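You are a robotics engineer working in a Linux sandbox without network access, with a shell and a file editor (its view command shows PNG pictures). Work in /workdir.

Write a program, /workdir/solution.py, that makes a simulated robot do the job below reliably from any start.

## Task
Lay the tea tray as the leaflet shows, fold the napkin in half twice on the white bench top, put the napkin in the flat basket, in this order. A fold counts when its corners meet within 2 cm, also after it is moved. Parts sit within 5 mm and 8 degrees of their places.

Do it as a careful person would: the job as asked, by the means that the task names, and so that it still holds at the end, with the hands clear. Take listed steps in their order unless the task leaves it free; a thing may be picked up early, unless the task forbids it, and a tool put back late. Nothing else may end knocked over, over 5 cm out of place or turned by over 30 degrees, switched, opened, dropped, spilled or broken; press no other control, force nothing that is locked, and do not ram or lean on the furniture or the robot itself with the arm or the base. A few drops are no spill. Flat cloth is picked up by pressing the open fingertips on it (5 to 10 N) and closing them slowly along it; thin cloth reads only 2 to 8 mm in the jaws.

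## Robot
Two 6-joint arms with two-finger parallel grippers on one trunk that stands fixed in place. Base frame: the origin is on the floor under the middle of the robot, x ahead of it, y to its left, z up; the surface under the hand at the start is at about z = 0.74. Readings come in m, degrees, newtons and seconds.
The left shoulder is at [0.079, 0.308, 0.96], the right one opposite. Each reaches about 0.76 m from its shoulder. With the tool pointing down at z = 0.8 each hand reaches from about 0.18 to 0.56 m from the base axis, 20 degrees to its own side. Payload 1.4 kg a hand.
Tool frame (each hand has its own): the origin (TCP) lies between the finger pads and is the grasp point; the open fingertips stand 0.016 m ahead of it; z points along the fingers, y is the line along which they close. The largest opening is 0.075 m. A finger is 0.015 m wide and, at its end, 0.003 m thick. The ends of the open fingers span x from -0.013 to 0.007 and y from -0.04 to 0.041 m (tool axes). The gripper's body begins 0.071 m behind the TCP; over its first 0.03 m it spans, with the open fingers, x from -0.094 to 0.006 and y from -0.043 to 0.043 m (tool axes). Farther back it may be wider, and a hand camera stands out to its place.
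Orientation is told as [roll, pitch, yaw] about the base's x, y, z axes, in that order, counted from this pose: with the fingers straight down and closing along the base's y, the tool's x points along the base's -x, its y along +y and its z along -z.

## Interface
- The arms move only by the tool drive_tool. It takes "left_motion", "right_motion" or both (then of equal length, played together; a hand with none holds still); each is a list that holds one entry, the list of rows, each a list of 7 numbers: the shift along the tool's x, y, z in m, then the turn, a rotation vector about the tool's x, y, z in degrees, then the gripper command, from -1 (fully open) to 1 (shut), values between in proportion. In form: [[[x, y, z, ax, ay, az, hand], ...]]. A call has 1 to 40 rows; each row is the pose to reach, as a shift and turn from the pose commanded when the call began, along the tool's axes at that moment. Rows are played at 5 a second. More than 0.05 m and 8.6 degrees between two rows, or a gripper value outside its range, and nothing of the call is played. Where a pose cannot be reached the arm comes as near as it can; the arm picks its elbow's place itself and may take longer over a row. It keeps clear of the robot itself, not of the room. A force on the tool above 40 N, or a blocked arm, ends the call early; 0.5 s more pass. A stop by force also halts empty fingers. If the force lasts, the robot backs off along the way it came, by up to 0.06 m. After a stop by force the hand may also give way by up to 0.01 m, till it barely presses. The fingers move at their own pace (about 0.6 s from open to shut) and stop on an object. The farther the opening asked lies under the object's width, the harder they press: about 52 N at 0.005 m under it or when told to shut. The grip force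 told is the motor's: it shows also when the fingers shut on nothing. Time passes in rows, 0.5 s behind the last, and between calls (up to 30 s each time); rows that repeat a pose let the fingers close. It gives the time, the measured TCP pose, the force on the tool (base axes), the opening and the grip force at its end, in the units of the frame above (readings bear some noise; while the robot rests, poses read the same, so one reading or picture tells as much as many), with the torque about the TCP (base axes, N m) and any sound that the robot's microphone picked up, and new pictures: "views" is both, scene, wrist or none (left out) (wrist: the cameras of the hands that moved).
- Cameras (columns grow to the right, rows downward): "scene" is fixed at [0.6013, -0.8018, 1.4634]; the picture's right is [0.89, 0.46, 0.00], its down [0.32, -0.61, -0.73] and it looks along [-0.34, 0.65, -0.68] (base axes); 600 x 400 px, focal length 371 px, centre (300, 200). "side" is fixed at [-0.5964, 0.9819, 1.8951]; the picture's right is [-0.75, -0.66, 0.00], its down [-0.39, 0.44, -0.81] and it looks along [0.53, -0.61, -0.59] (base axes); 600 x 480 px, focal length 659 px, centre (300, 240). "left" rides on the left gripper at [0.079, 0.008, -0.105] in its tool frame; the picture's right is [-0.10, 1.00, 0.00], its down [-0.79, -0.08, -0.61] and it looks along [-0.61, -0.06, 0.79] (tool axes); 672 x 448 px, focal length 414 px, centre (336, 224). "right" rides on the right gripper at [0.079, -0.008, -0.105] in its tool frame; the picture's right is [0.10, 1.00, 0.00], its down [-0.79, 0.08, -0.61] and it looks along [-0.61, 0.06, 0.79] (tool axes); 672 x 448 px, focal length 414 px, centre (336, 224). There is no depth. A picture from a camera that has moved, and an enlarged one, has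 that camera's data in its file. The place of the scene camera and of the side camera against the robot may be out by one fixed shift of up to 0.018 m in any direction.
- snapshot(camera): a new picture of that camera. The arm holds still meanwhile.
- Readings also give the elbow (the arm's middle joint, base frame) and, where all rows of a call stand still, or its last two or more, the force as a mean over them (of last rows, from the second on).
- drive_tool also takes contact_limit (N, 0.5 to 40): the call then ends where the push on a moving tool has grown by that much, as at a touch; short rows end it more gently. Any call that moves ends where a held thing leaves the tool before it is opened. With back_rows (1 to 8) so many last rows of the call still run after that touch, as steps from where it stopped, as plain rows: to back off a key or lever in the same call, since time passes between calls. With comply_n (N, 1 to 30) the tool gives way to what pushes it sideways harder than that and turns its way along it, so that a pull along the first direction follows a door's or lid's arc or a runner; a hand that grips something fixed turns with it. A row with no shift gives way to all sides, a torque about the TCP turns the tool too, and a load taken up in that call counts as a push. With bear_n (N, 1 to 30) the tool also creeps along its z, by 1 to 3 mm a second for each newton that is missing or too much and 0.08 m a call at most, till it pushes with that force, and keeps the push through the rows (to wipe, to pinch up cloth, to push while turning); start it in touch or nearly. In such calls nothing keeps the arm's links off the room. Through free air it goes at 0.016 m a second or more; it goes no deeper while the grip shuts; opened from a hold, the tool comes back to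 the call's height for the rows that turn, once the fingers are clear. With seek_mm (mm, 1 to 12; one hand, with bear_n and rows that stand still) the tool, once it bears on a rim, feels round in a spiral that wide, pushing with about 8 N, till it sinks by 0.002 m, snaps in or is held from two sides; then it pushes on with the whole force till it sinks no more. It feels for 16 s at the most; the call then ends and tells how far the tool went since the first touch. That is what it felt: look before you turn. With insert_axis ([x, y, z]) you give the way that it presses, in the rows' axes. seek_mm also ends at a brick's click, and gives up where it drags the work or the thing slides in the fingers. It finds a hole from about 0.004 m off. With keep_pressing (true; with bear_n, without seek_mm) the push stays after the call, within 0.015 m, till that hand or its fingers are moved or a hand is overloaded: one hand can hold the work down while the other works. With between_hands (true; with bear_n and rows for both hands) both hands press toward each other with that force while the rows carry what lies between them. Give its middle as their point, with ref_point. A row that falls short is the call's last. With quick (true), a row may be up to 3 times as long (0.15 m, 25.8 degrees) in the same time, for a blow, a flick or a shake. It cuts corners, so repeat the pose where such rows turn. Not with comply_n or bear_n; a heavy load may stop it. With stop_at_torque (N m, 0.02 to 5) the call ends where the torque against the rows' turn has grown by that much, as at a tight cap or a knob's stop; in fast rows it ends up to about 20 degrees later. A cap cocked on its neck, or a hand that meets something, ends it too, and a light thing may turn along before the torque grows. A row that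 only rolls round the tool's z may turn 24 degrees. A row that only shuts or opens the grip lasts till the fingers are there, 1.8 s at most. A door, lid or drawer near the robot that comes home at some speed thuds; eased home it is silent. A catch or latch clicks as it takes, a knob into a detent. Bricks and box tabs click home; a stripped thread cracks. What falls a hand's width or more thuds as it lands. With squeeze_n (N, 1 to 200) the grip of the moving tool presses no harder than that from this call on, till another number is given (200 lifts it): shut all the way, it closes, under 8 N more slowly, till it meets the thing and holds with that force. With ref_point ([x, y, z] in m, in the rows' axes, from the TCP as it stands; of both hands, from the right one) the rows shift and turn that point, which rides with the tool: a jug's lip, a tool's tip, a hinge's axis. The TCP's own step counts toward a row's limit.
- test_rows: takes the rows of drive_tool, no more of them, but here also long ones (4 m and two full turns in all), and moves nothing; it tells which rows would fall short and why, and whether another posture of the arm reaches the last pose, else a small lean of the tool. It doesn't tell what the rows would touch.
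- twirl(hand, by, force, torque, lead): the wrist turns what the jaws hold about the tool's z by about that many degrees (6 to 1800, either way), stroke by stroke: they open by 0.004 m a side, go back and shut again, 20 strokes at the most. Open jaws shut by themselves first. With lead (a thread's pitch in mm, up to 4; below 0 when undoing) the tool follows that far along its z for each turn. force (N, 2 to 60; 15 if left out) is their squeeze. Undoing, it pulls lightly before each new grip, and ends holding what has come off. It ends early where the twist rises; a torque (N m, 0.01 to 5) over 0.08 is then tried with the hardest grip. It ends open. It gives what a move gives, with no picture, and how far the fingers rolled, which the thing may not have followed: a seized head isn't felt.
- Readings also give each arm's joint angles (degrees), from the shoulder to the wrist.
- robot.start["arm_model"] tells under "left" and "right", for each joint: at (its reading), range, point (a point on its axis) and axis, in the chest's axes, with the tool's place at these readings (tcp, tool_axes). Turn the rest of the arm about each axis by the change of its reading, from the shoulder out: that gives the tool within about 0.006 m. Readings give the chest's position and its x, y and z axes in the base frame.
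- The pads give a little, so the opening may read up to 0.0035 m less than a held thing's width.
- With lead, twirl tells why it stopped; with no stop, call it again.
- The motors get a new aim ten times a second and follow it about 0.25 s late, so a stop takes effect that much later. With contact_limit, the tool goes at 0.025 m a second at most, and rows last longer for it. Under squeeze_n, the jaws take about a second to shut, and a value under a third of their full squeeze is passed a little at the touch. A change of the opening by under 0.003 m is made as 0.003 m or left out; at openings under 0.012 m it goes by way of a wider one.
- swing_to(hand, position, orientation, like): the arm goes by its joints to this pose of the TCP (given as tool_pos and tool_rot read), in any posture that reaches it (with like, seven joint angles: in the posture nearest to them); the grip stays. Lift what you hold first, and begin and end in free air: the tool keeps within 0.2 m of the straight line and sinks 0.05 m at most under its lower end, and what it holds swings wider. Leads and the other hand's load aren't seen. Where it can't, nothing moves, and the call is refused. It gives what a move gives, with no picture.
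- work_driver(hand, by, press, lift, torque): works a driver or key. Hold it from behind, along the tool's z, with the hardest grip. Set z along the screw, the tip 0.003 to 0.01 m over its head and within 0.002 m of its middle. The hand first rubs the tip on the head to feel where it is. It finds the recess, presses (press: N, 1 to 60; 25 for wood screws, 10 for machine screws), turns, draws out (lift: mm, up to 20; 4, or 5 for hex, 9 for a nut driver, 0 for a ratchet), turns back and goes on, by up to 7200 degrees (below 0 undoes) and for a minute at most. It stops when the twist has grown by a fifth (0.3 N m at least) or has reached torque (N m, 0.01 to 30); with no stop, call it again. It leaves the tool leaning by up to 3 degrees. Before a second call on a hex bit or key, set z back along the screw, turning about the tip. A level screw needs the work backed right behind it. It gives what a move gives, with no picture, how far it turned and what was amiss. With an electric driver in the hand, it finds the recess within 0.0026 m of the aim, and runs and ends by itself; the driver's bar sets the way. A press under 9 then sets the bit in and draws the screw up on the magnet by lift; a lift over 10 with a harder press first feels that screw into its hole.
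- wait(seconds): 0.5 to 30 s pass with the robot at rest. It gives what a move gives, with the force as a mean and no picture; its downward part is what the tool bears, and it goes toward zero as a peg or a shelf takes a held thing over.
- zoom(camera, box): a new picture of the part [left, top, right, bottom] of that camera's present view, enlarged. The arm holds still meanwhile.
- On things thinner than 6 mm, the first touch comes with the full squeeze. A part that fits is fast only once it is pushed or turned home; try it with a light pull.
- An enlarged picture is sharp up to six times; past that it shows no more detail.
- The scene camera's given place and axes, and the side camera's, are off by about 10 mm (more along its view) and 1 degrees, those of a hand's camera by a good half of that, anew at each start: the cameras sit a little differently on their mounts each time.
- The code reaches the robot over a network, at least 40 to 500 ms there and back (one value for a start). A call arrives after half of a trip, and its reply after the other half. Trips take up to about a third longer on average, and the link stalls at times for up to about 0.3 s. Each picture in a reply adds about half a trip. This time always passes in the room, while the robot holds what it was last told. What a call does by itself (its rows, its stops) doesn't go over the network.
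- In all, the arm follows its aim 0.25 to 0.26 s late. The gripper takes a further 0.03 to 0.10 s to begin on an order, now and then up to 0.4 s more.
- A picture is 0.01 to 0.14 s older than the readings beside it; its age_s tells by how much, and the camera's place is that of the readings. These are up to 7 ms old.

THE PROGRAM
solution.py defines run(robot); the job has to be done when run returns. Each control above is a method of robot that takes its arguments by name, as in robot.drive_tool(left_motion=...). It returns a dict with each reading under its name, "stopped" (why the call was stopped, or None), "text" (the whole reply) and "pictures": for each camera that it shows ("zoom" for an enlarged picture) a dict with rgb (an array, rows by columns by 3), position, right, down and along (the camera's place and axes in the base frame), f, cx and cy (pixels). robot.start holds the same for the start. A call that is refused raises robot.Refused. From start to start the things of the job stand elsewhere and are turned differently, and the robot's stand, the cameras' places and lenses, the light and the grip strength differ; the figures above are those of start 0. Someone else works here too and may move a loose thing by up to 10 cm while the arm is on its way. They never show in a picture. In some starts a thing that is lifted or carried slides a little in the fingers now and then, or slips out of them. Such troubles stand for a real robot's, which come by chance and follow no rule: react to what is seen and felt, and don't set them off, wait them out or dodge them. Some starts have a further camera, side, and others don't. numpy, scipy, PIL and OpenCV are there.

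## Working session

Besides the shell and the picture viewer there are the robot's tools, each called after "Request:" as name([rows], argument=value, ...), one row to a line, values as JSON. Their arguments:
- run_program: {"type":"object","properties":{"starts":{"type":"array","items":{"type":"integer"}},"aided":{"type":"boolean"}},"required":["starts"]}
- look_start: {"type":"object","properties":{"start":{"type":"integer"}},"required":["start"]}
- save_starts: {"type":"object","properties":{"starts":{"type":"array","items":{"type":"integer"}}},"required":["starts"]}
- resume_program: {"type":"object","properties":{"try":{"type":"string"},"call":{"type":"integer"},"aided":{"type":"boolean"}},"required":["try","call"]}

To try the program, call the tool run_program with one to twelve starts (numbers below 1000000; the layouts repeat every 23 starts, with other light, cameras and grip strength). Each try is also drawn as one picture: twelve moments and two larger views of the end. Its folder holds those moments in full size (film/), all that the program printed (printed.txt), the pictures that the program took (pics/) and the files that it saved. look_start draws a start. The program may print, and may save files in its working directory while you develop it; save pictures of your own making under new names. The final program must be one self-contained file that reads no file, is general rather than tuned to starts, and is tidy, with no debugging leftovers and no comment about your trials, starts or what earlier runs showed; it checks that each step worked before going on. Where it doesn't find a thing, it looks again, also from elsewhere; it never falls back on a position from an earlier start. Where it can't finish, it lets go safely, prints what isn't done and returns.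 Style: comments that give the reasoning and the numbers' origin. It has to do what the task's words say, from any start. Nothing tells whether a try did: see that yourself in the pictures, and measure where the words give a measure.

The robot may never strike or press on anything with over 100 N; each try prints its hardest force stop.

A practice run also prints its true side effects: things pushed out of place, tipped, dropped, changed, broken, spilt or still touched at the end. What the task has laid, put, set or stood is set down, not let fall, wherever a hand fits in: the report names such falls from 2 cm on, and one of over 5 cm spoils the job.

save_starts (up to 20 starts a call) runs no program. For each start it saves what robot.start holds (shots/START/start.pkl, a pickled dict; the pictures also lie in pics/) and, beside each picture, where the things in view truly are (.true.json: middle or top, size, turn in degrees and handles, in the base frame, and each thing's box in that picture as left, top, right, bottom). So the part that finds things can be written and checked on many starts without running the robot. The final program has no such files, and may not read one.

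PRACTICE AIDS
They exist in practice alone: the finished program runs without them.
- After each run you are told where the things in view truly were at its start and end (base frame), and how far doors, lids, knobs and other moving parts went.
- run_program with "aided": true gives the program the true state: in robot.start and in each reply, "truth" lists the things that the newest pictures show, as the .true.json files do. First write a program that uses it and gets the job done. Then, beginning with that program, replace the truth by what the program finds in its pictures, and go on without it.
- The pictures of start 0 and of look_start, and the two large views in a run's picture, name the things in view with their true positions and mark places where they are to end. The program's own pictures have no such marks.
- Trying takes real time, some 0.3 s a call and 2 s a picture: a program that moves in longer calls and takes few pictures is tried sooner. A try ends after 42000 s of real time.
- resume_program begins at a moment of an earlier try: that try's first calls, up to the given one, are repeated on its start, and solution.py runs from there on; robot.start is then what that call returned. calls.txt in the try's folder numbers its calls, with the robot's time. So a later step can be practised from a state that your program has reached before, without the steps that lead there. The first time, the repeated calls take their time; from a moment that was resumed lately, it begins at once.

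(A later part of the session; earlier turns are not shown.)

View /workdir/v/a.png

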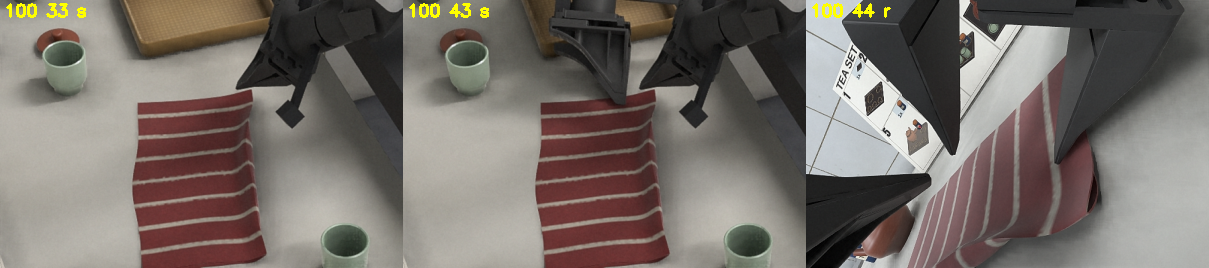

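```bash
cd /workdir && ls && wc -l src/*.py exp/*.py
```

```text
build.sh
cal1.py
cal2.py
cal3.py
cal4.py
caldata.pkl
caldata2.pkl
dev_util.py
exp
fake.py
fing.pkl
fing.py
fr.py
lay.py
leaf.pkl
lib.py
mk.sh
pics
runs
seq.py
sh.py
shapes.pkl
shapeviews.pkl
shots
show.py
shp.py
shpfit.py
shut.py
solution.py
src
start0
stops.py
sv.py
t1.py
t10.py
t11.py
t12.py
t13.py
t14.py
t15.py
t16.py
t17.py
t18.py
t19.py
t2.py
t20.py
t21.py
t22.py
t23.py
t24.py
t25.py
t26.py
t27.py
t28.py
t29.py
t3.py
t30.py
t31.py
t32.py
t33.py
t34.py
t35.py
t36.py
t4.py
t40.py
t41.py
t42.py
t43.py
t44.py
t45.py
t46.py
t47.py
t48.py
t49.py
t5.py
t50.py
t51.py
t52.py
t53.py
t54.py
t55.py
t56.py
t57.py
t6.py
t7.py
t8.py
t9.py
tr.sh
v
    72 src/10_geometry.py
   147 src/20_arm.py
    94 src/25_body.py
   120 src/30_view.py
   243 src/35_calibrate.py
    98 src/40_shapes.py
   225 src/45_parts.py
    40 src/47_leaflet.py
   209 src/50_room.py
   113 src/60_survey.py
   385 src/70_tray.py
   144 src/80_napkin.py
    24 exp/a.py
    24 exp/b.py
    55 exp/base.py
    47 exp/c.py
     1 exp/cals.py
    40 exp/common.py
    19 exp/d.py
    26 exp/devlog.py
    30 exp/e.py
    22 exp/f.py
   115 exp/fold.py
    11 exp/g.py
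    95 exp/grip.py
    87 exp/h.py
   106 exp/i.py
    39 exp/j.py
    87 exp/k.py
    25 exp/kin.py
    11 exp/l.py
    98 exp/m.py
    58 exp/n.py
    21 exp/nap.py
    78 exp/o.py
    25 exp/p.py
   117 exp/pinch.py
    64 exp/q.py
    78 exp/r.py
    59 exp/s.py
   125 exp/t.py
    84 exp/u.py
  3561 total
```

```bash
cd /workdir && cat exp/grip.py
```

```text
class Grip(namedtuple('Grip', 'arm tips way lean tilt spin')):
    """way: compass direction; lean: fingers toward way; tilt: fingers to the left of it; spin about the fingers, +-90 deg closes along way"""
    @property
    def axes(self):
        return about_z(self.way) @ turn([0, -self.lean, 0]) @ turn([self.tilt, 0, 0]) @ FINGERS_DOWN @ about_z(self.spin)
    @property
    def upper(self):
        return about_z(self.way) @ turn([0, -self.lean, 0])[:, 0]
    def shifted(self, by):
        return self._replace(tips=self.tips + by)
    def opened(self, gap):
        """the lower (rear) fingertip stays"""
        return self.shifted(gap / 2 * self.upper)
    def backed(self, by):
        return self.shifted(-by * self.axes[:, 2])
    def posture(self, seed=None):
        axes = self.axes
        return self.arm.solve(self.tips - FINGERTIP * axes[:, 2], axes, seed)
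def grip(arm, tips, way, lean, tilt, spin):
    return Grip(arm, tips, way, *rad([lean, tilt, spin]))
def move_pinches(room, stages, step=0.015, gaps=None, count=None, **options):
    tracks = {g.arm: [g.arm.goal] for g in stages[0]}
    for before, after in zip(stages, stages[1:]):
        rows = count or 1 + int(max(max(np.linalg.norm(b.tips - a.tips) / step, np.linalg.norm(turn_of(b.axes @ a.axes.T)) / rad(6)) for a, b in zip(before, after)))
        for (a, b), t in product(zip(before, after), np.arange(1, rows + 1) / rows):
            tracks[a.arm].append(Grip(a.arm, *(x + t * (y - x) for x, y in zip(a[1:], b[1:]))).posture(tracks[a.arm][-1]))
            if tracks[a.arm][-1] is None:
                raise Trouble(f'the {a.arm.side} arm does not reach that far')
    return room.body.play({arm: track[1:] for arm, track in tracks.items()}, gaps, **options)
def rep(s,ps): trace(s,*[x for p in ps for x in (p.arm.side[0],((p.arm.tips()-p.tips)@about_z(p.way)*1e3).round(1),p.arm.force[2],p.arm.gap)])
WHY=[]
def plan(room, styles, least=.008):
    """styles: for each arm a list of (cost, stations); a station is (gap, grips to choose from)"""
    gauges={a:room.gauge(a,alone=True) for a in room.body.arms}; memo={}
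    def fit(gap,g):
        key=(g.arm,gap,*np.round(np.r_[g.tips,g[2:]],4))
        if key not in memo:
            q=g.posture(); memo[key]=q is not None and q[2]>rad(36) and abs(q[5])<rad(112) and gauges[g.arm](q,gap)>.003 and (g,arm_balls(g.arm,q,gap))
        return memo[key]
    def track(stations):
        found=[]
        for k,(gap,options) in enumerate(stations):
            found.append(next(filter(None,(fit(gap,g) for g in options)),None))
            if not found[-1]: WHY.append((options[0].arm.side[0],k)); return None
        return found
    ways=[]
    for style in styles:
        ways.append(list(islice(((c,t) for c,st in sorted(style,key=lambda o:o[0]) for t in [track(st)] if t),8)))
        if not ways[-1]: return None
    best,low=None,np.inf
    for choice in sorted(product(*ways),key=lambda ch:sum(c for c,_ in ch)):
        cost=sum(c for c,_ in choice)
        if cost>low: break
        stages=list(zip(*(t for _,t in choice))); space=min(between(s[0][1],s[1][1]) for s in stages) if len(choice)>1 else 1
        if space>least and cost+2500*max(0,.02-space)<low: best,low=[[g for g,_ in s] for s in stages],cost+2500*max(0,.02-space); plan.space=space
    if not best: WHY.append(('both',0))
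    return best
class Strip(namedtuple('Strip','middle way')):
    """way: from the crease to the hems; along: to the left of it"""
    def at(self,along,across,z): return at_height(self.middle+along*flat(self.way+np.pi/2)+across*flat(self.way),BENCH+z)
LAY=[(.205,.145),(.195,.127),(.11,.121),(.07,.10),(.035,.07),(.012,.035),(0,.01)]
def first_fold(room,napkin,strip):
    def style(arm,tilt,spin):
        def station(s,across,z,gap=0.): return gap,[grip(arm,s.at(.122*arm.sign,across,z),s.way,lean,tilt,spin) for lean in ((0,12,-12,24,-24,34) if z>.04 else (0,))]
        over=Strip(strip.at(0,LAY[0][0]-.055,0),strip.way); half=Strip((over.middle+napkin.middle)/2,(strip.way+napkin.way)/2)
        return abs(tilt)+20*(spin*arm.sign<0),[station(napkin,0,.001,.055),station(napkin,0,.07,.055),station(napkin,0,.145),station(half,0,.145)]+[station(strip,a-.055,z) for a,z in LAY]+[station(strip,-.077,.007,.04)]
    return plan(room,[[style(a,-t*np.sign(s),s) for t in range(-8,41,8) for s in (90,-90)] for a in room.body.arms])
FLIP=[(.272,.055,15),(.235,.085,50),(.19,.10,75),(.13,.095,105),(.085,.065,135),(.05,.035,160),(.024,.012,180)]
def second_fold(room,strip,inset=.045,depth=.022,lean=55,high=.005):
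    A,B=room.body.arms; along=strip.way+np.pi/2
    def tube(first,last,spin,leanA):
        low=grip(A,strip.at(inset-.152,-.064,.002),strip.way,leanA,-first,90); held=low._replace(tips=strip.at(inset-.152,-.055,.058))
        st=[(.044,[low.opened(.044).shifted(-.028*flat(strip.way))]),(.044,[low.opened(.044)])]+[(0.,[held])]*3
        for s,z,psi in FLIP:
            more=(inset-depth)*np.array([np.cos(rad(psi)),-np.sin(rad(psi))*(psi<120)]); lift=.012*psi/180
            st.append((0.,[grip(A,strip.at(.152-s+more[0],-.061,z+more[1]+lift),strip.way,leanA+up*np.sin(rad(psi)),-first-(last-first)*psi/180,90-psi*spin/180) for up in (12,5,-3)]))
        return abs(first-20)/2+abs(last+first)/2+(180-spin)/2+(lean-leanA),st+[(.03,[st[-1][1][0].opened(.03).backed(.025)])]
    def hem(tilt,leanB):
        trace_=[(.056,[grip(B,strip.at(d-.152,v,high),along,leanB,-tilt,90).opened(.056)]) for d,v in ((-.015,-.035),(depth,-.022),(depth,.056))]
        st=[(.056,[trace_[0][1][0].shifted(.06*UP-.03*flat(along))])]*2+trace_
        for s,z,psi in FLIP:
            st.append((0.,[grip(B,strip.at(.152-s,.056,z),along,l,-tilt,90) for l in np.unique(np.clip(np.array([0,10,20,28])+max(90-psi,0),0,leanB))]))
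        return abs(tilt-20)+(lean-leanB),st[:-1]+[(0.,[g for g in st[-1][1] if g.opened(.045).shifted(.005*flat(along)).posture() is not None] or st[-1][1][:1]),st[-1]]
    return plan(room,[[tube(f,l,s,la) for f in (25,12) for l in (-10,0,12) for s in (180,160,140) for la in (lean,lean-10)],[hem(t,l) for t in (8,16,24,32) for l in (lean,lean-10)]])
def free_room(room,middle,ang,half,near):
    t=np.linspace(-1,1,25); P=np.vstack([np.c_[t,0*t+s][:,::w] for s in(-1,1) for w in(-1,1)])*half@about_z(ang)[:2,:2].T+middle[:2]; P=np.insert(P,2,BENCH,axis=1)
    gaps=[(abs(m.local(P)[:,:2])-h).max(axis=1).min() for m,h in((room.tray,TRAY_HALF),(room.basket,BASKET_HALF))]
    gaps+=[cdist(P[:,:2],p.at(p.kind.shape.skin[::5])[:,:2]).min() for p in room.parts]
    return min(*gaps,P[:,0].min()-near+.015)
def strips(room,napkin):
    out=[]
    for x,y,way in product(np.arange(.40,.50,.015),np.arange(-.16,.11,.015),rad([0,-8,-16,-24,-32,8,16])):
        s=Strip(np.array([x,y,BENCH]),way); free=min(free_room(room,s.middle,way,np.array([.08,.152]),0),free_room(room,s.at(0,.1,0),way,np.array([.05,.152]),0)+.01)
        if free>.008: out.append((abs(x-.435)+.5*abs(y+.02+.12*-way)+.1*abs(way+.12)+2*max(0,.035-free),s))
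    return [s for _,s in sorted(out,key=lambda o:o[0])]
```

```bash
cd /workdir && cat exp/u.py && cat exp/fold.py
```

```text
def state(robot,label,way=0.):
    C=nap(robot); t=[t for t in robot.last['truth'] if t['name']=='napkin'][0]
    trace(label,*[np.round((C[i]-C[0])@about_z(way)*1e3).astype(int) for i in (3,2,1)],'max %d top %d open %.2f'%(cdist(C,C).max()*1e3,(t['top_z']-BENCH)*1e3,t['lies_open']),(C[0]*1e3).round()); return C
def picture(robot,tag,at,arm=None):
    robot.tag=tag
    if arm: robot.snapshot(camera=arm.side)
    else: shot(robot,at,50)
    robot.tag=''
def jaws(room,before,after,first,last,**k):
    """change the opening in step with a move"""
    n=max(2,int(abs(last-first)/.008)+1); ts=np.linspace(0,1,n+1); k0=0
    at=lambda t:[Grip(a.arm,*(x+t*(y-x) for x,y in zip(a[1:],b[1:]))) for a,b in zip(before,after)]
    for _ in range(4):
        gs=first+ts[k0+1:]*(last-first)
        if move_pinches(room,[at(t) for t in ts[k0:]],count=1,gaps={g.arm:gs for g in before},**k): break
        trace('halt',LOG[0].last['stopped'][:30]); k0=int(np.clip(round((before[0].arm.gap-first)/(last-first)*n),0,n-1))
    return after
def shut(room,g,gap,to):
    jaws(room,[g],[to],gap,.012); move_pinches(room,[[to],[to]],count=1,gaps={g.arm:0},squeeze_n=30); move_pinches(room,[[to],[to]],count=2,squeeze_n=200)
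def hover(room,g,gap):
    if not room.go(g.arm,g.posture(),gap): raise Trouble('no way to hover')
def touch(room,g,gap):
    """the level at which this hand's lower fingertip reads on the bench; g is the open hand with that tip 2 mm up"""
    up=g.shifted(.04*UP); hover(room,up,gap); near=g.shifted(.008*UP); move(room,[[up],[near]],.012); room.body.settle([g.arm],.001,3)
    move(room,[[near],[g.shifted(-.008*UP)],[g.shifted(-.008*UP)]],.004); level=g.arm.tips()[2]-g.tips[2]+.002; trace('touch',g.arm.side,'%.1f'%(level*1e3),g.arm.force[2]); return level
def wedge(room,out,inn,gap,back):
    level=touch(room,out,gap); low=[g.shifted((level-.0035)*UP) for g in (out,inn)]; move(room,[[out.shifted(-.008*UP)],[low[0]],[low[1]]],.006); rep('wedged',low[1:])
    to=inn.shifted(level*UP-back*flat(inn.way)); shut(room,low[1],gap,to); return to,level
def run(robot):
    robot,room,n=setup(robot); B=room.body; A,H=B.arms; nap.ang=0.
    i=STARTS.index(n); back=(0.,.01)[i%2]; depth=(.02,.028)[i//2%2]; high=(.004,.009)[i//4%2]; carry=(.06,.085)[i//3%2]
    try:
        C=nap(robot); napkin=Strip(C.mean(0),heading((C[[3,2]]-C[[0,1]]).mean(0)))
        for strip in strips(room,napkin)[:150]:
            st=second_fold(room,strip,depth=depth,high=high) and first_fold(room,napkin,strip)
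            if st: break
        else: raise Trouble('no plan')
        trace('FIRST',strip.middle,strip.way); v=flat(strip.way)
        ps=pinch_up(room,st[0],.055); st=floored(room,st); move(room,[ps]+st[1:5],.014); move(room,[st[4]]*2,count=6); C=nap(robot)
        trace('hang',*[((C[a]-C[b])@about_z(strip.way)*1e3).round() for a,b in((3,0),(2,1))],((C[:,2]-BENCH)*1e3).round())
        move(room,st[4:-1],.012); low=[g._replace(tips=at_height(g.tips,room.floor[g.arm]+.007)) for g in st[-2]]; move(room,[st[-2],low],.004)
        wide=jaws(room,low,[g.opened(-.04) for g in low],.005,.04); move(room,[wide,raised(wide,.05)],.01)
        def seen(label):
            C=nap(robot); u=unit(at_height(C[[0,3]].mean(0)-C[[1,2]].mean(0),0)); v=np.cross(u,UP); s=Strip(at_height(C.mean(0)-.075*v,BENCH),heading(v))
            trace(label,*[((C[a]-C[b])@about_z(s.way)*1e3).round()[:2] for a,b in((3,0),(2,1))],'len %d'%(apart(C[0],C[1])*1e3),((s.middle-strip.middle)*1e3).round()[:2],'%.0f'%np.degrees(s.way-strip.way)); return s
        s=seen('F1'); st=second_fold(room,s,depth=depth,high=high)
        if not st:
            trace('moved plan'); st=[[g._replace(tips=s.middle+about_z(s.way-strip.way)@(g.tips-strip.middle),way=g.way+s.way-strip.way) for g in gs] for gs in second_fold(room,strip,depth=depth,high=high)]
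        d=lambda g:np.degrees(g[3:]).round().astype(int)
        trace('SECOND',s.middle,'A',d(st[0][0]),d(st[-2][0]),'B',d(st[2][1]),d(st[-2][1]),'sp %d'%(plan.space*1e3)); v,u=flat(s.way),flat(s.way+np.pi/2); F=about_z(s.way)*1e3
        room.park(H); a,levelA=wedge(room,st[0][0],st[1][0],.044,back); st=[[x.shifted(levelA*UP),y] for x,y in st]
        move(room,[[a],[st[2][0]]],.008); B.settle([A],.0015,2); rep('lifted',[st[2][0]]); seen('A'); picture(robot,'lift',s.at(-.12,0,.02))
        levelB=touch(room,st[2][1].shifted((.002-high)*UP),.056); st=[[x,y.shifted(levelB*UP)] for x,y in st]
        move(room,[[st[2][1].shifted(-.01*UP)],[st[2][1]]],.006); B.settle([H],.001,2); move(room,[[st[2][1]],[st[3][1]]],.008); picture(robot,'enter',s.at(-.12,0,.02)); picture(robot,'enter',0,H)
        move(room,[[st[3][1]],[st[4][1]]],.008); rep('traced',[st[4][1]]); seen('B'); picture(robot,'trace',s.at(-.12,0,.02)); picture(robot,'trace',0,H)
        g=st[4][1]; to=g.shifted(-.028*(g.upper@u)*u); shut(room,g,.056,to); up=[st[5][0],st[5][1]]; move(room,[[st[4][0],to],up],.008); C=nap(robot)
        trace('GRIP %.1f %.1f'%(A.gap*1e3,H.gap*1e3),'top',((C[2]-H.tips())@F).round(),'bottom',((C[1]-H.tips())@F).round()); picture(robot,'grip',s.at(-.12,0,.04)); picture(robot,'grip',0,H)
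        if max(np.linalg.norm(C[k]-H.tips()) for k in (1,2))>.065: raise Trouble('no grip')
        N=C[[0,3]].mean(0); move(room,st[5:9],.012); C=nap(robot); picture(robot,'flip',s.at(0,0,.04)); slid=at_height(C[[0,3]].mean(0)-N,0)
        rel=C[[1,2]].mean(0)-H.tips(); inset=rel@v; deep=np.linalg.norm(rel-inset*v); trace('slid',(slid@F).round(),'inset %.0f deep %.0f'%(inset*1e3,deep*1e3))
        def aimed(gs):
            N=nap(robot)[[0,3]].mean(0); by=at_height(N-s.at(.152,.075,0),0); return [gs[0].shifted(by),gs[1].shifted(by+(.019-inset)*v+(.02-deep)*u)]
        rest=[aimed(gs) for gs in st[9:11]]; move(room,[st[8]]+rest,.01); B.settle(B.arms,.0015,2); down=aimed(st[11]); move(room,[rest[-1],down],.006); rep('down',down); state(robot,'held',s.way); picture(robot,'down',s.at(.08,0,.02))
        a,=jaws(room,down[:1],[down[0].opened(.03)],.004,.03); out=a.shifted(-.028*v+.006*UP); move(room,[[a],[out],[out.backed(.03)]],.008); state(robot,'A off',s.way)
        b,=jaws(room,down[1:],[down[1].opened(.045)],.004,.045); state(robot,'B open',s.way); picture(robot,'open',s.at(.08,0,.02)); move(room,[[b],[b.backed(.04)]],.008)
        room.park(H); room.park(A); C=state(robot,'PACKET',s.way); picture(robot,'packet',s.at(.08,0,.02))
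        N=at_height(C.mean(0),BENCH); k=room.basket; way=min(k.yaw+np.arange(-4,5)*np.pi/2,key=lambda t:abs(t-np.pi/2)); w=flat(way); nose=N-.141*u-.072*v
        def style(lean,tilt):
            g=grip(H,nose+.011*u+.002*UP,s.way+np.pi/2,lean,tilt,90); st=[(.056,[g.opened(.056).shifted(-.03*u)]),(.056,[g.opened(.056)]),(0.,[g.shifted(.045*UP)])]
            for a,z,leans in((.135,carry,(45,35,25)),(.08,carry,(45,35,25)),(0,.055,(40,30,20)),(-.05,.042,(30,20,10)),(-.055,.017,(30,20,10))):
                st.append((.03*(z<.02),[grip(H,at_height(k.place+a*w,BENCH+z),way,l,tilt,90) for l in leans]))
            return abs(tilt)+55-lean,st
        st=plan(room,[[style(l,t) for l in (55,45) for t in (0,-10,-20,10)]])
        if not st: raise Trouble('no carry %s'%WHY[-8:])
        trace('CARRY',d(st[0][0]),d(st[-1][0])); a,level=wedge(room,st[0][0],st[1][0],.056,back*1.3); st=[[g.shifted(level*UP)] for g, in st]
        move(room,[[a],st[2]],.008); state(robot,'LIFT %.1f'%(H.gap*1e3),s.way); picture(robot,'held',nose+.06*u)
        move(room,st[2:5],.012); state(robot,'rim',way-np.pi/2); picture(robot,'rim',k.place+.12*w); move(room,st[4:],.012); state(robot,'laid',way-np.pi/2); picture(robot,'laid',k.place)
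        jaws(room,st[-1],st[-1],.004,.03); move(room,[st[-1],[st[-1][0].backed(.05)]],.008); room.park(H); C=state(robot,'BASKET',way-np.pi/2); trace('in',(k.local(C.mean(0))*1e3).round()); picture(robot,'basket',k.place)
    except Trouble as e:
        import traceback; print('GAVE UP',e); trace('GAVE UP',e,[f.name+str(f.lineno) for f in traceback.extract_tb(e.__traceback__)])
    except Exception:
        import traceback; trace(traceback.format_exc()); print('CRASH')
    finally: save_room(robot,room)
STARTS='100 101 102 103 104 108 111 112 11 18 19 20'.split()
def rep(s,ps): trace(s,*[x for p in ps for x in (p.arm.side[0],int(round(np.degrees(p.tilt))),((p.arm.tips()-p.tips)@np.c_[np.cross(p.inward,UP),p.inward,UP]*1e3).round(1),'roll %.1f'%np.degrees(np.arcsin(p.arm.pose()[1][:,1]@UP*np.sign(p.arm.pose()[1][:,1]@p.inward))),p.arm.force[2],p.arm.gap)])
def raised(ps,by): return [p.shifted(by*UP) for p in ps]
def move(room,stages,*a,**k):
    if not move_pinches(room,stages,*a,**k): trace('stopped',LOG[0].last['stopped']); raise Trouble('stopped')
    return stages[-1]
def descend(room,ps):
    room.body.settle([p.arm for p in ps],.001,3); move(room,[raised(ps,.012),raised(ps,-.004)],.004)
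def approach(room,ps,gap,down=True):
    B=room.body; up=raised(ps,.05)
    if len(ps)==1: room.park(B.other(ps[0].arm))
    order=sorted(up,key=lambda p:-room.gauge(p.arm)(p.posture(),gap))
    if len(ps)>1 and room.gauge(order[0].arm)(order[0].posture(),gap)<.015: room.park(order[1].arm)
    for p in order:
        if not room.go(p.arm,p.posture(),gap): raise Trouble('no way to hover')
    move(room,[up,raised(ps,.012)],.012)
    if down: descend(room,ps)
def bear(room,ps,force,pushes=None):
    """press; the goal's height follows the reading"""
    pushes=pushes or {p.arm:0. for p in ps}
    for k in range(4):
        if k and all(abs(p.arm.force[2]-force)<2 for p in ps): break
        level=[p._replace(tips=at_height(p.tips,p.arm.tips()[2]-.001)) for p in ps]
        more={p.arm:float(np.clip(pushes[p.arm]+force-p.arm.force[2],0,20)) for p in ps}
        n=4+int(max(abs(more[a]-pushes[a]) for a in more)>6)
        drags={p.arm:p.arm.drag for p in ps}
        for p in level: p.arm.goal=p.posture(p.arm.goal)
        move(room,[level,level],count=n,pushes={a:np.r_[np.linspace(pushes[a],more[a],n-1)[1:],more[a],more[a]] for a in more},squeeze_n=200)
        ps,pushes=level,more
    return [p._replace(tips=at_height(p.tips,p.arm.tips()[2]-.001)) for p in ps],pushes
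def ease_off(room,ps,pushes):
    move(room,[ps,ps],count=3,pushes={a:v*np.array([.66,.33,0]) for a,v in pushes.items()},squeeze_n=200)
    room.floor={**getattr(room,'floor',{}),**{p.arm:p.arm.tips()[2]-.001 for p in ps}}
    return move(room,[ps,raised(ps,.012)],.004)
def nip(room,ps,force,squeeze=30):
    for _ in range(3):
        ps,pushes=bear(room,ps,force); rep('press',ps)
        if move_pinches(room,[ps,ps],count=1,gaps={p.arm:0 for p in ps},pushes=pushes,squeeze_n=squeeze) and move_pinches(room,[ps,ps],count=3,pushes=pushes,squeeze_n=200): break
        for p in ps: p.arm.jaws=max(p.arm.gap,0)
        rep('halt',ps)
    rep('shut',ps); ps=ease_off(room,ps,pushes); trace('up',[p.arm.gap for p in ps]); return ps
def pinch_up(room,ps,gap,force=10,squeeze=30):
    approach(room,ps,gap); return nip(room,ps,force,squeeze)
def plough(room,ps,gap,force=9,style='step',step=.0022,most=10,share=1.):
    """ps: tips midway between the open fingers"""
    ps=[p._replace(roll=np.arcsin(step/gap)) for p in ps]; approach(room,ps,gap); ps,pushes=bear(room,ps,force); rep('press',ps); start=ps
    def at(g):
        roll=min(np.arcsin(step/max(g,.008)),rad(most))
        return [p._replace(roll=roll,tips=p.tips+share*(gap-g)/2*p.inward+(g*np.sin(roll)-step)/2*UP) for p in start]
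    if style=='step':
        now=gap
        for _ in range(4):
            gs=np.linspace(now,.013,max(2,int((now-.013)/.004)+1))
            if now<.016 or move_pinches(room,[at(g) for g in gs],count=1,gaps={p.arm:np.r_[gs[1:]] for p in ps},pushes=pushes): break
            now=max(p.arm.gap for p in ps); rep('halt',ps); pushes=bear(room,at(now),force)[1]
        rep('13',at(.013)); nap(LOG[0],'ploughed')
        move(room,[at(.013),at(.004)],count=1,gaps={p.arm:0 for p in ps},pushes=pushes,squeeze_n=30)
    else:
        gs=np.r_[np.linspace(gap,.004,4),.004,.004]
        move(room,[at(g) for g in gs],count=1,gaps={p.arm:[gap,0,0,0,0] for p in ps},pushes=pushes,squeeze_n=30)
    ps=at(.004); rep('shut',ps); ps=ease_off(room,ps,pushes); trace('up',[p.arm.gap for p in ps]); return ps

FREE=(0,12,-12,24,-24,34,-34)
def plan(room,marks,half,gap,limit=113):
    """marks: (middle with height, angle, rolls); constant tilts"""
    arms=room.body.arms; G={a:room.gauge(a,alone=True) for a in arms}; memo={}
    def way(a,tilt,side):
        if (a,tilt,side) not in memo:
            found=[]; last=0
            for k,(mid,ang,rolls) in enumerate(marks):
                for roll in sorted(rolls,key=lambda r:abs(r-rolls[0])+abs(r-last)*.5):
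                    p=Pinch(a,mid+a.sign*half*flat(ang+np.pi/2),ang-side*np.pi/2,side,rad(tilt),rad(roll)); q=p.posture()
                    if q is not None and q[2]>rad(38) and abs(q[5])<rad(limit) and G[a](q,gap if k==0 else 0.)>.003: found.append((p,arm_balls(a,q,gap if k==0 else .03))); last=roll; break
                else: found=None; break
            memo[a,tilt,side]=found
        return memo[a,tilt,side]
    for sides,t in product(((1,-1),(1,1),(-1,-1))[:1 if half<.08 else 3],sorted(product((0,8,16,24,32,40),repeat=2),key=lambda t:np.hypot(*t))):
        if half<.08 and sum(t)<40: continue
        if any(abs(wrapped(ang-s*np.pi/2-a.bearing(mid+a.sign*half*flat(ang+np.pi/2))[0]))>rad(140) for a,s in zip(arms,sides) for mid,ang,_ in marks): continue
        l=way(arms[0],t[0],sides[0]); r=l and way(arms[1],t[1],sides[1])
        if r and min(between(x[1],y[1]) for x,y in zip(l,r))>.01: return [(x[0],y[0]) for x,y in zip(l,r)]
def floored(room,st): return [[p.shifted((room.floor[p.arm]-BENCH)*UP) for p in ps] for ps in st]
def lay_marks(middle,ang,d,L=.133):
    u=d*flat(ang); end=middle+(L-.076)*u
    return [(at_height(end-a*u,BENCH+z),ang,FREE if z>.03 else (0,)) for a,z in [(L+.034,L+.014),(L+.019,L+.004),(L-.006,L-.006),(L-.041,L-.034),(.025,.045),(.01,.018),(0,.01)]]
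def free_room(room,middle,ang,half,near):
    t=np.linspace(-1,1,25); P=np.vstack([np.c_[t,0*t+s][:,::w] for s in(-1,1) for w in(-1,1)])*half@about_z(ang)[:2,:2].T+middle[:2]; P=np.insert(P,2,BENCH,axis=1)
    gaps=[(abs(m.local(P)[:,:2])-h).max(axis=1).min() for m,h in((room.tray,TRAY_HALF),(room.basket,BASKET_HALF))]
    gaps+=[cdist(P[:,:2],p.at(p.kind.shape.skin[::5])[:,:2]).min() for p in room.parts]
    return min(*gaps,P[:,0].min()-near+.015)
def end_mark(middle,ang,inside=.017):
    a2=ang-np.sign(ang)*np.pi/2; return at_height(middle-(.152-inside)*flat(a2),BENCH+.001),a2,(2,)
def plan_first(room,centre,ang0,half,ds=(-1,)):
    options=[(np.array([x,y,BENCH]),rad(al)*s) for al in(45,50,55,60,70) for s in(1,-1) for x in np.arange(.345,.44,.015) for y in centre[1]+np.arange(-.08,.081,.02)]
    options=[(abs(m[0]-.38)+.4*abs(m[1]+.04*np.sign(a))+.1*abs(abs(a)-rad(50+120*abs(centre[1])))+2*max(0,.03-s),m,a) for m,a in options for s in [free_room(room,m,a,np.array([.08,.152]),min(.235,centre[0]-.16))] if s>.008]
    for k,(_,m,a) in enumerate(sorted(options,key=lambda o:o[0])[:120]):
        if not all(plan(room,[(m+[x,y,.001],a-np.sign(a)*rad(90+2),(0,))],.055,.064,111) for x,y in((.012,.012),(.012,-.012),(-.012,0))): continue
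        for d in ds:
            lay=lay_marks(m,a,d); top=at_height(centre,lay[0][0][2]); off=(lay[-1][0]+.022*d*flat(a),a,(0,)); first=(at_height(centre,BENCH+.001),ang0,(0,))
            if not plan(room,[first,off,lay[0]],half,.055): continue
            st=plan(room,[first,(at_height(centre,BENCH+.07),ang0,FREE)]+[(top+t*(lay[0][0]-top),ang0+t*(a-ang0),FREE) for t in(0,.5)]+lay+[off],half,.055)
            if st: trace('FIRST',m,round(np.degrees(a)),d,k,[p.side for p in st[0]],[round(np.degrees(p.tilt)) for p in st[0]]); return st[:-1],m,a,d
    raise Trouble('no plan')
def let_go(room,ps,u,level,gap=.04,forward=.02):
    low=[p._replace(tips=at_height(p.tips,room.floor[p.arm]+level)) for p in ps]; move(room,[ps,low],.004)
    wide=[p.shifted((gap/2*np.cos(p.roll))*u+gap/2*abs(np.sin(p.roll))*UP) for p in low] if forward<=.02 else [p.shifted(gap/2*abs(np.sin(p.roll))*UP-gap/2*np.cos(p.roll)*u*.0) for p in low]
    gs=np.linspace(.012,gap,max(2,int(gap/.007))); move(room,[low,wide],count=len(gs),gaps={p.arm:gs for p in ps})
    if forward>.02: nap(LOG[0],'open'); wide=move(room,[wide,[p.shifted(forward*u) for p in wide]],.008)
    return move(room,[wide,raised(wide,.025)],.008)

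def fingertip(room,arm,spot,u,reach=.03):
    G=room.gauge(arm,alone=True); home=heading(u)-arm.sign*np.pi/2*np.sign(u[0])
    for swing,tilt in sorted(product(range(-90,91,15),range(0,41,8)),key=lambda o:abs(o[0])+2*o[1]):
        p=Pinch(arm,spot,wrapped(home+rad(swing)),1,rad(tilt),0.); qs=[p.shifted(s).posture() for s in(reach*u,-reach*u,.06*UP)]
        if all(q is not None and q[2]>rad(44) and abs(q[5])<rad(110) and G(q,0.)>.003 for q in qs): return p
    raise Trouble('no fingertip')
```

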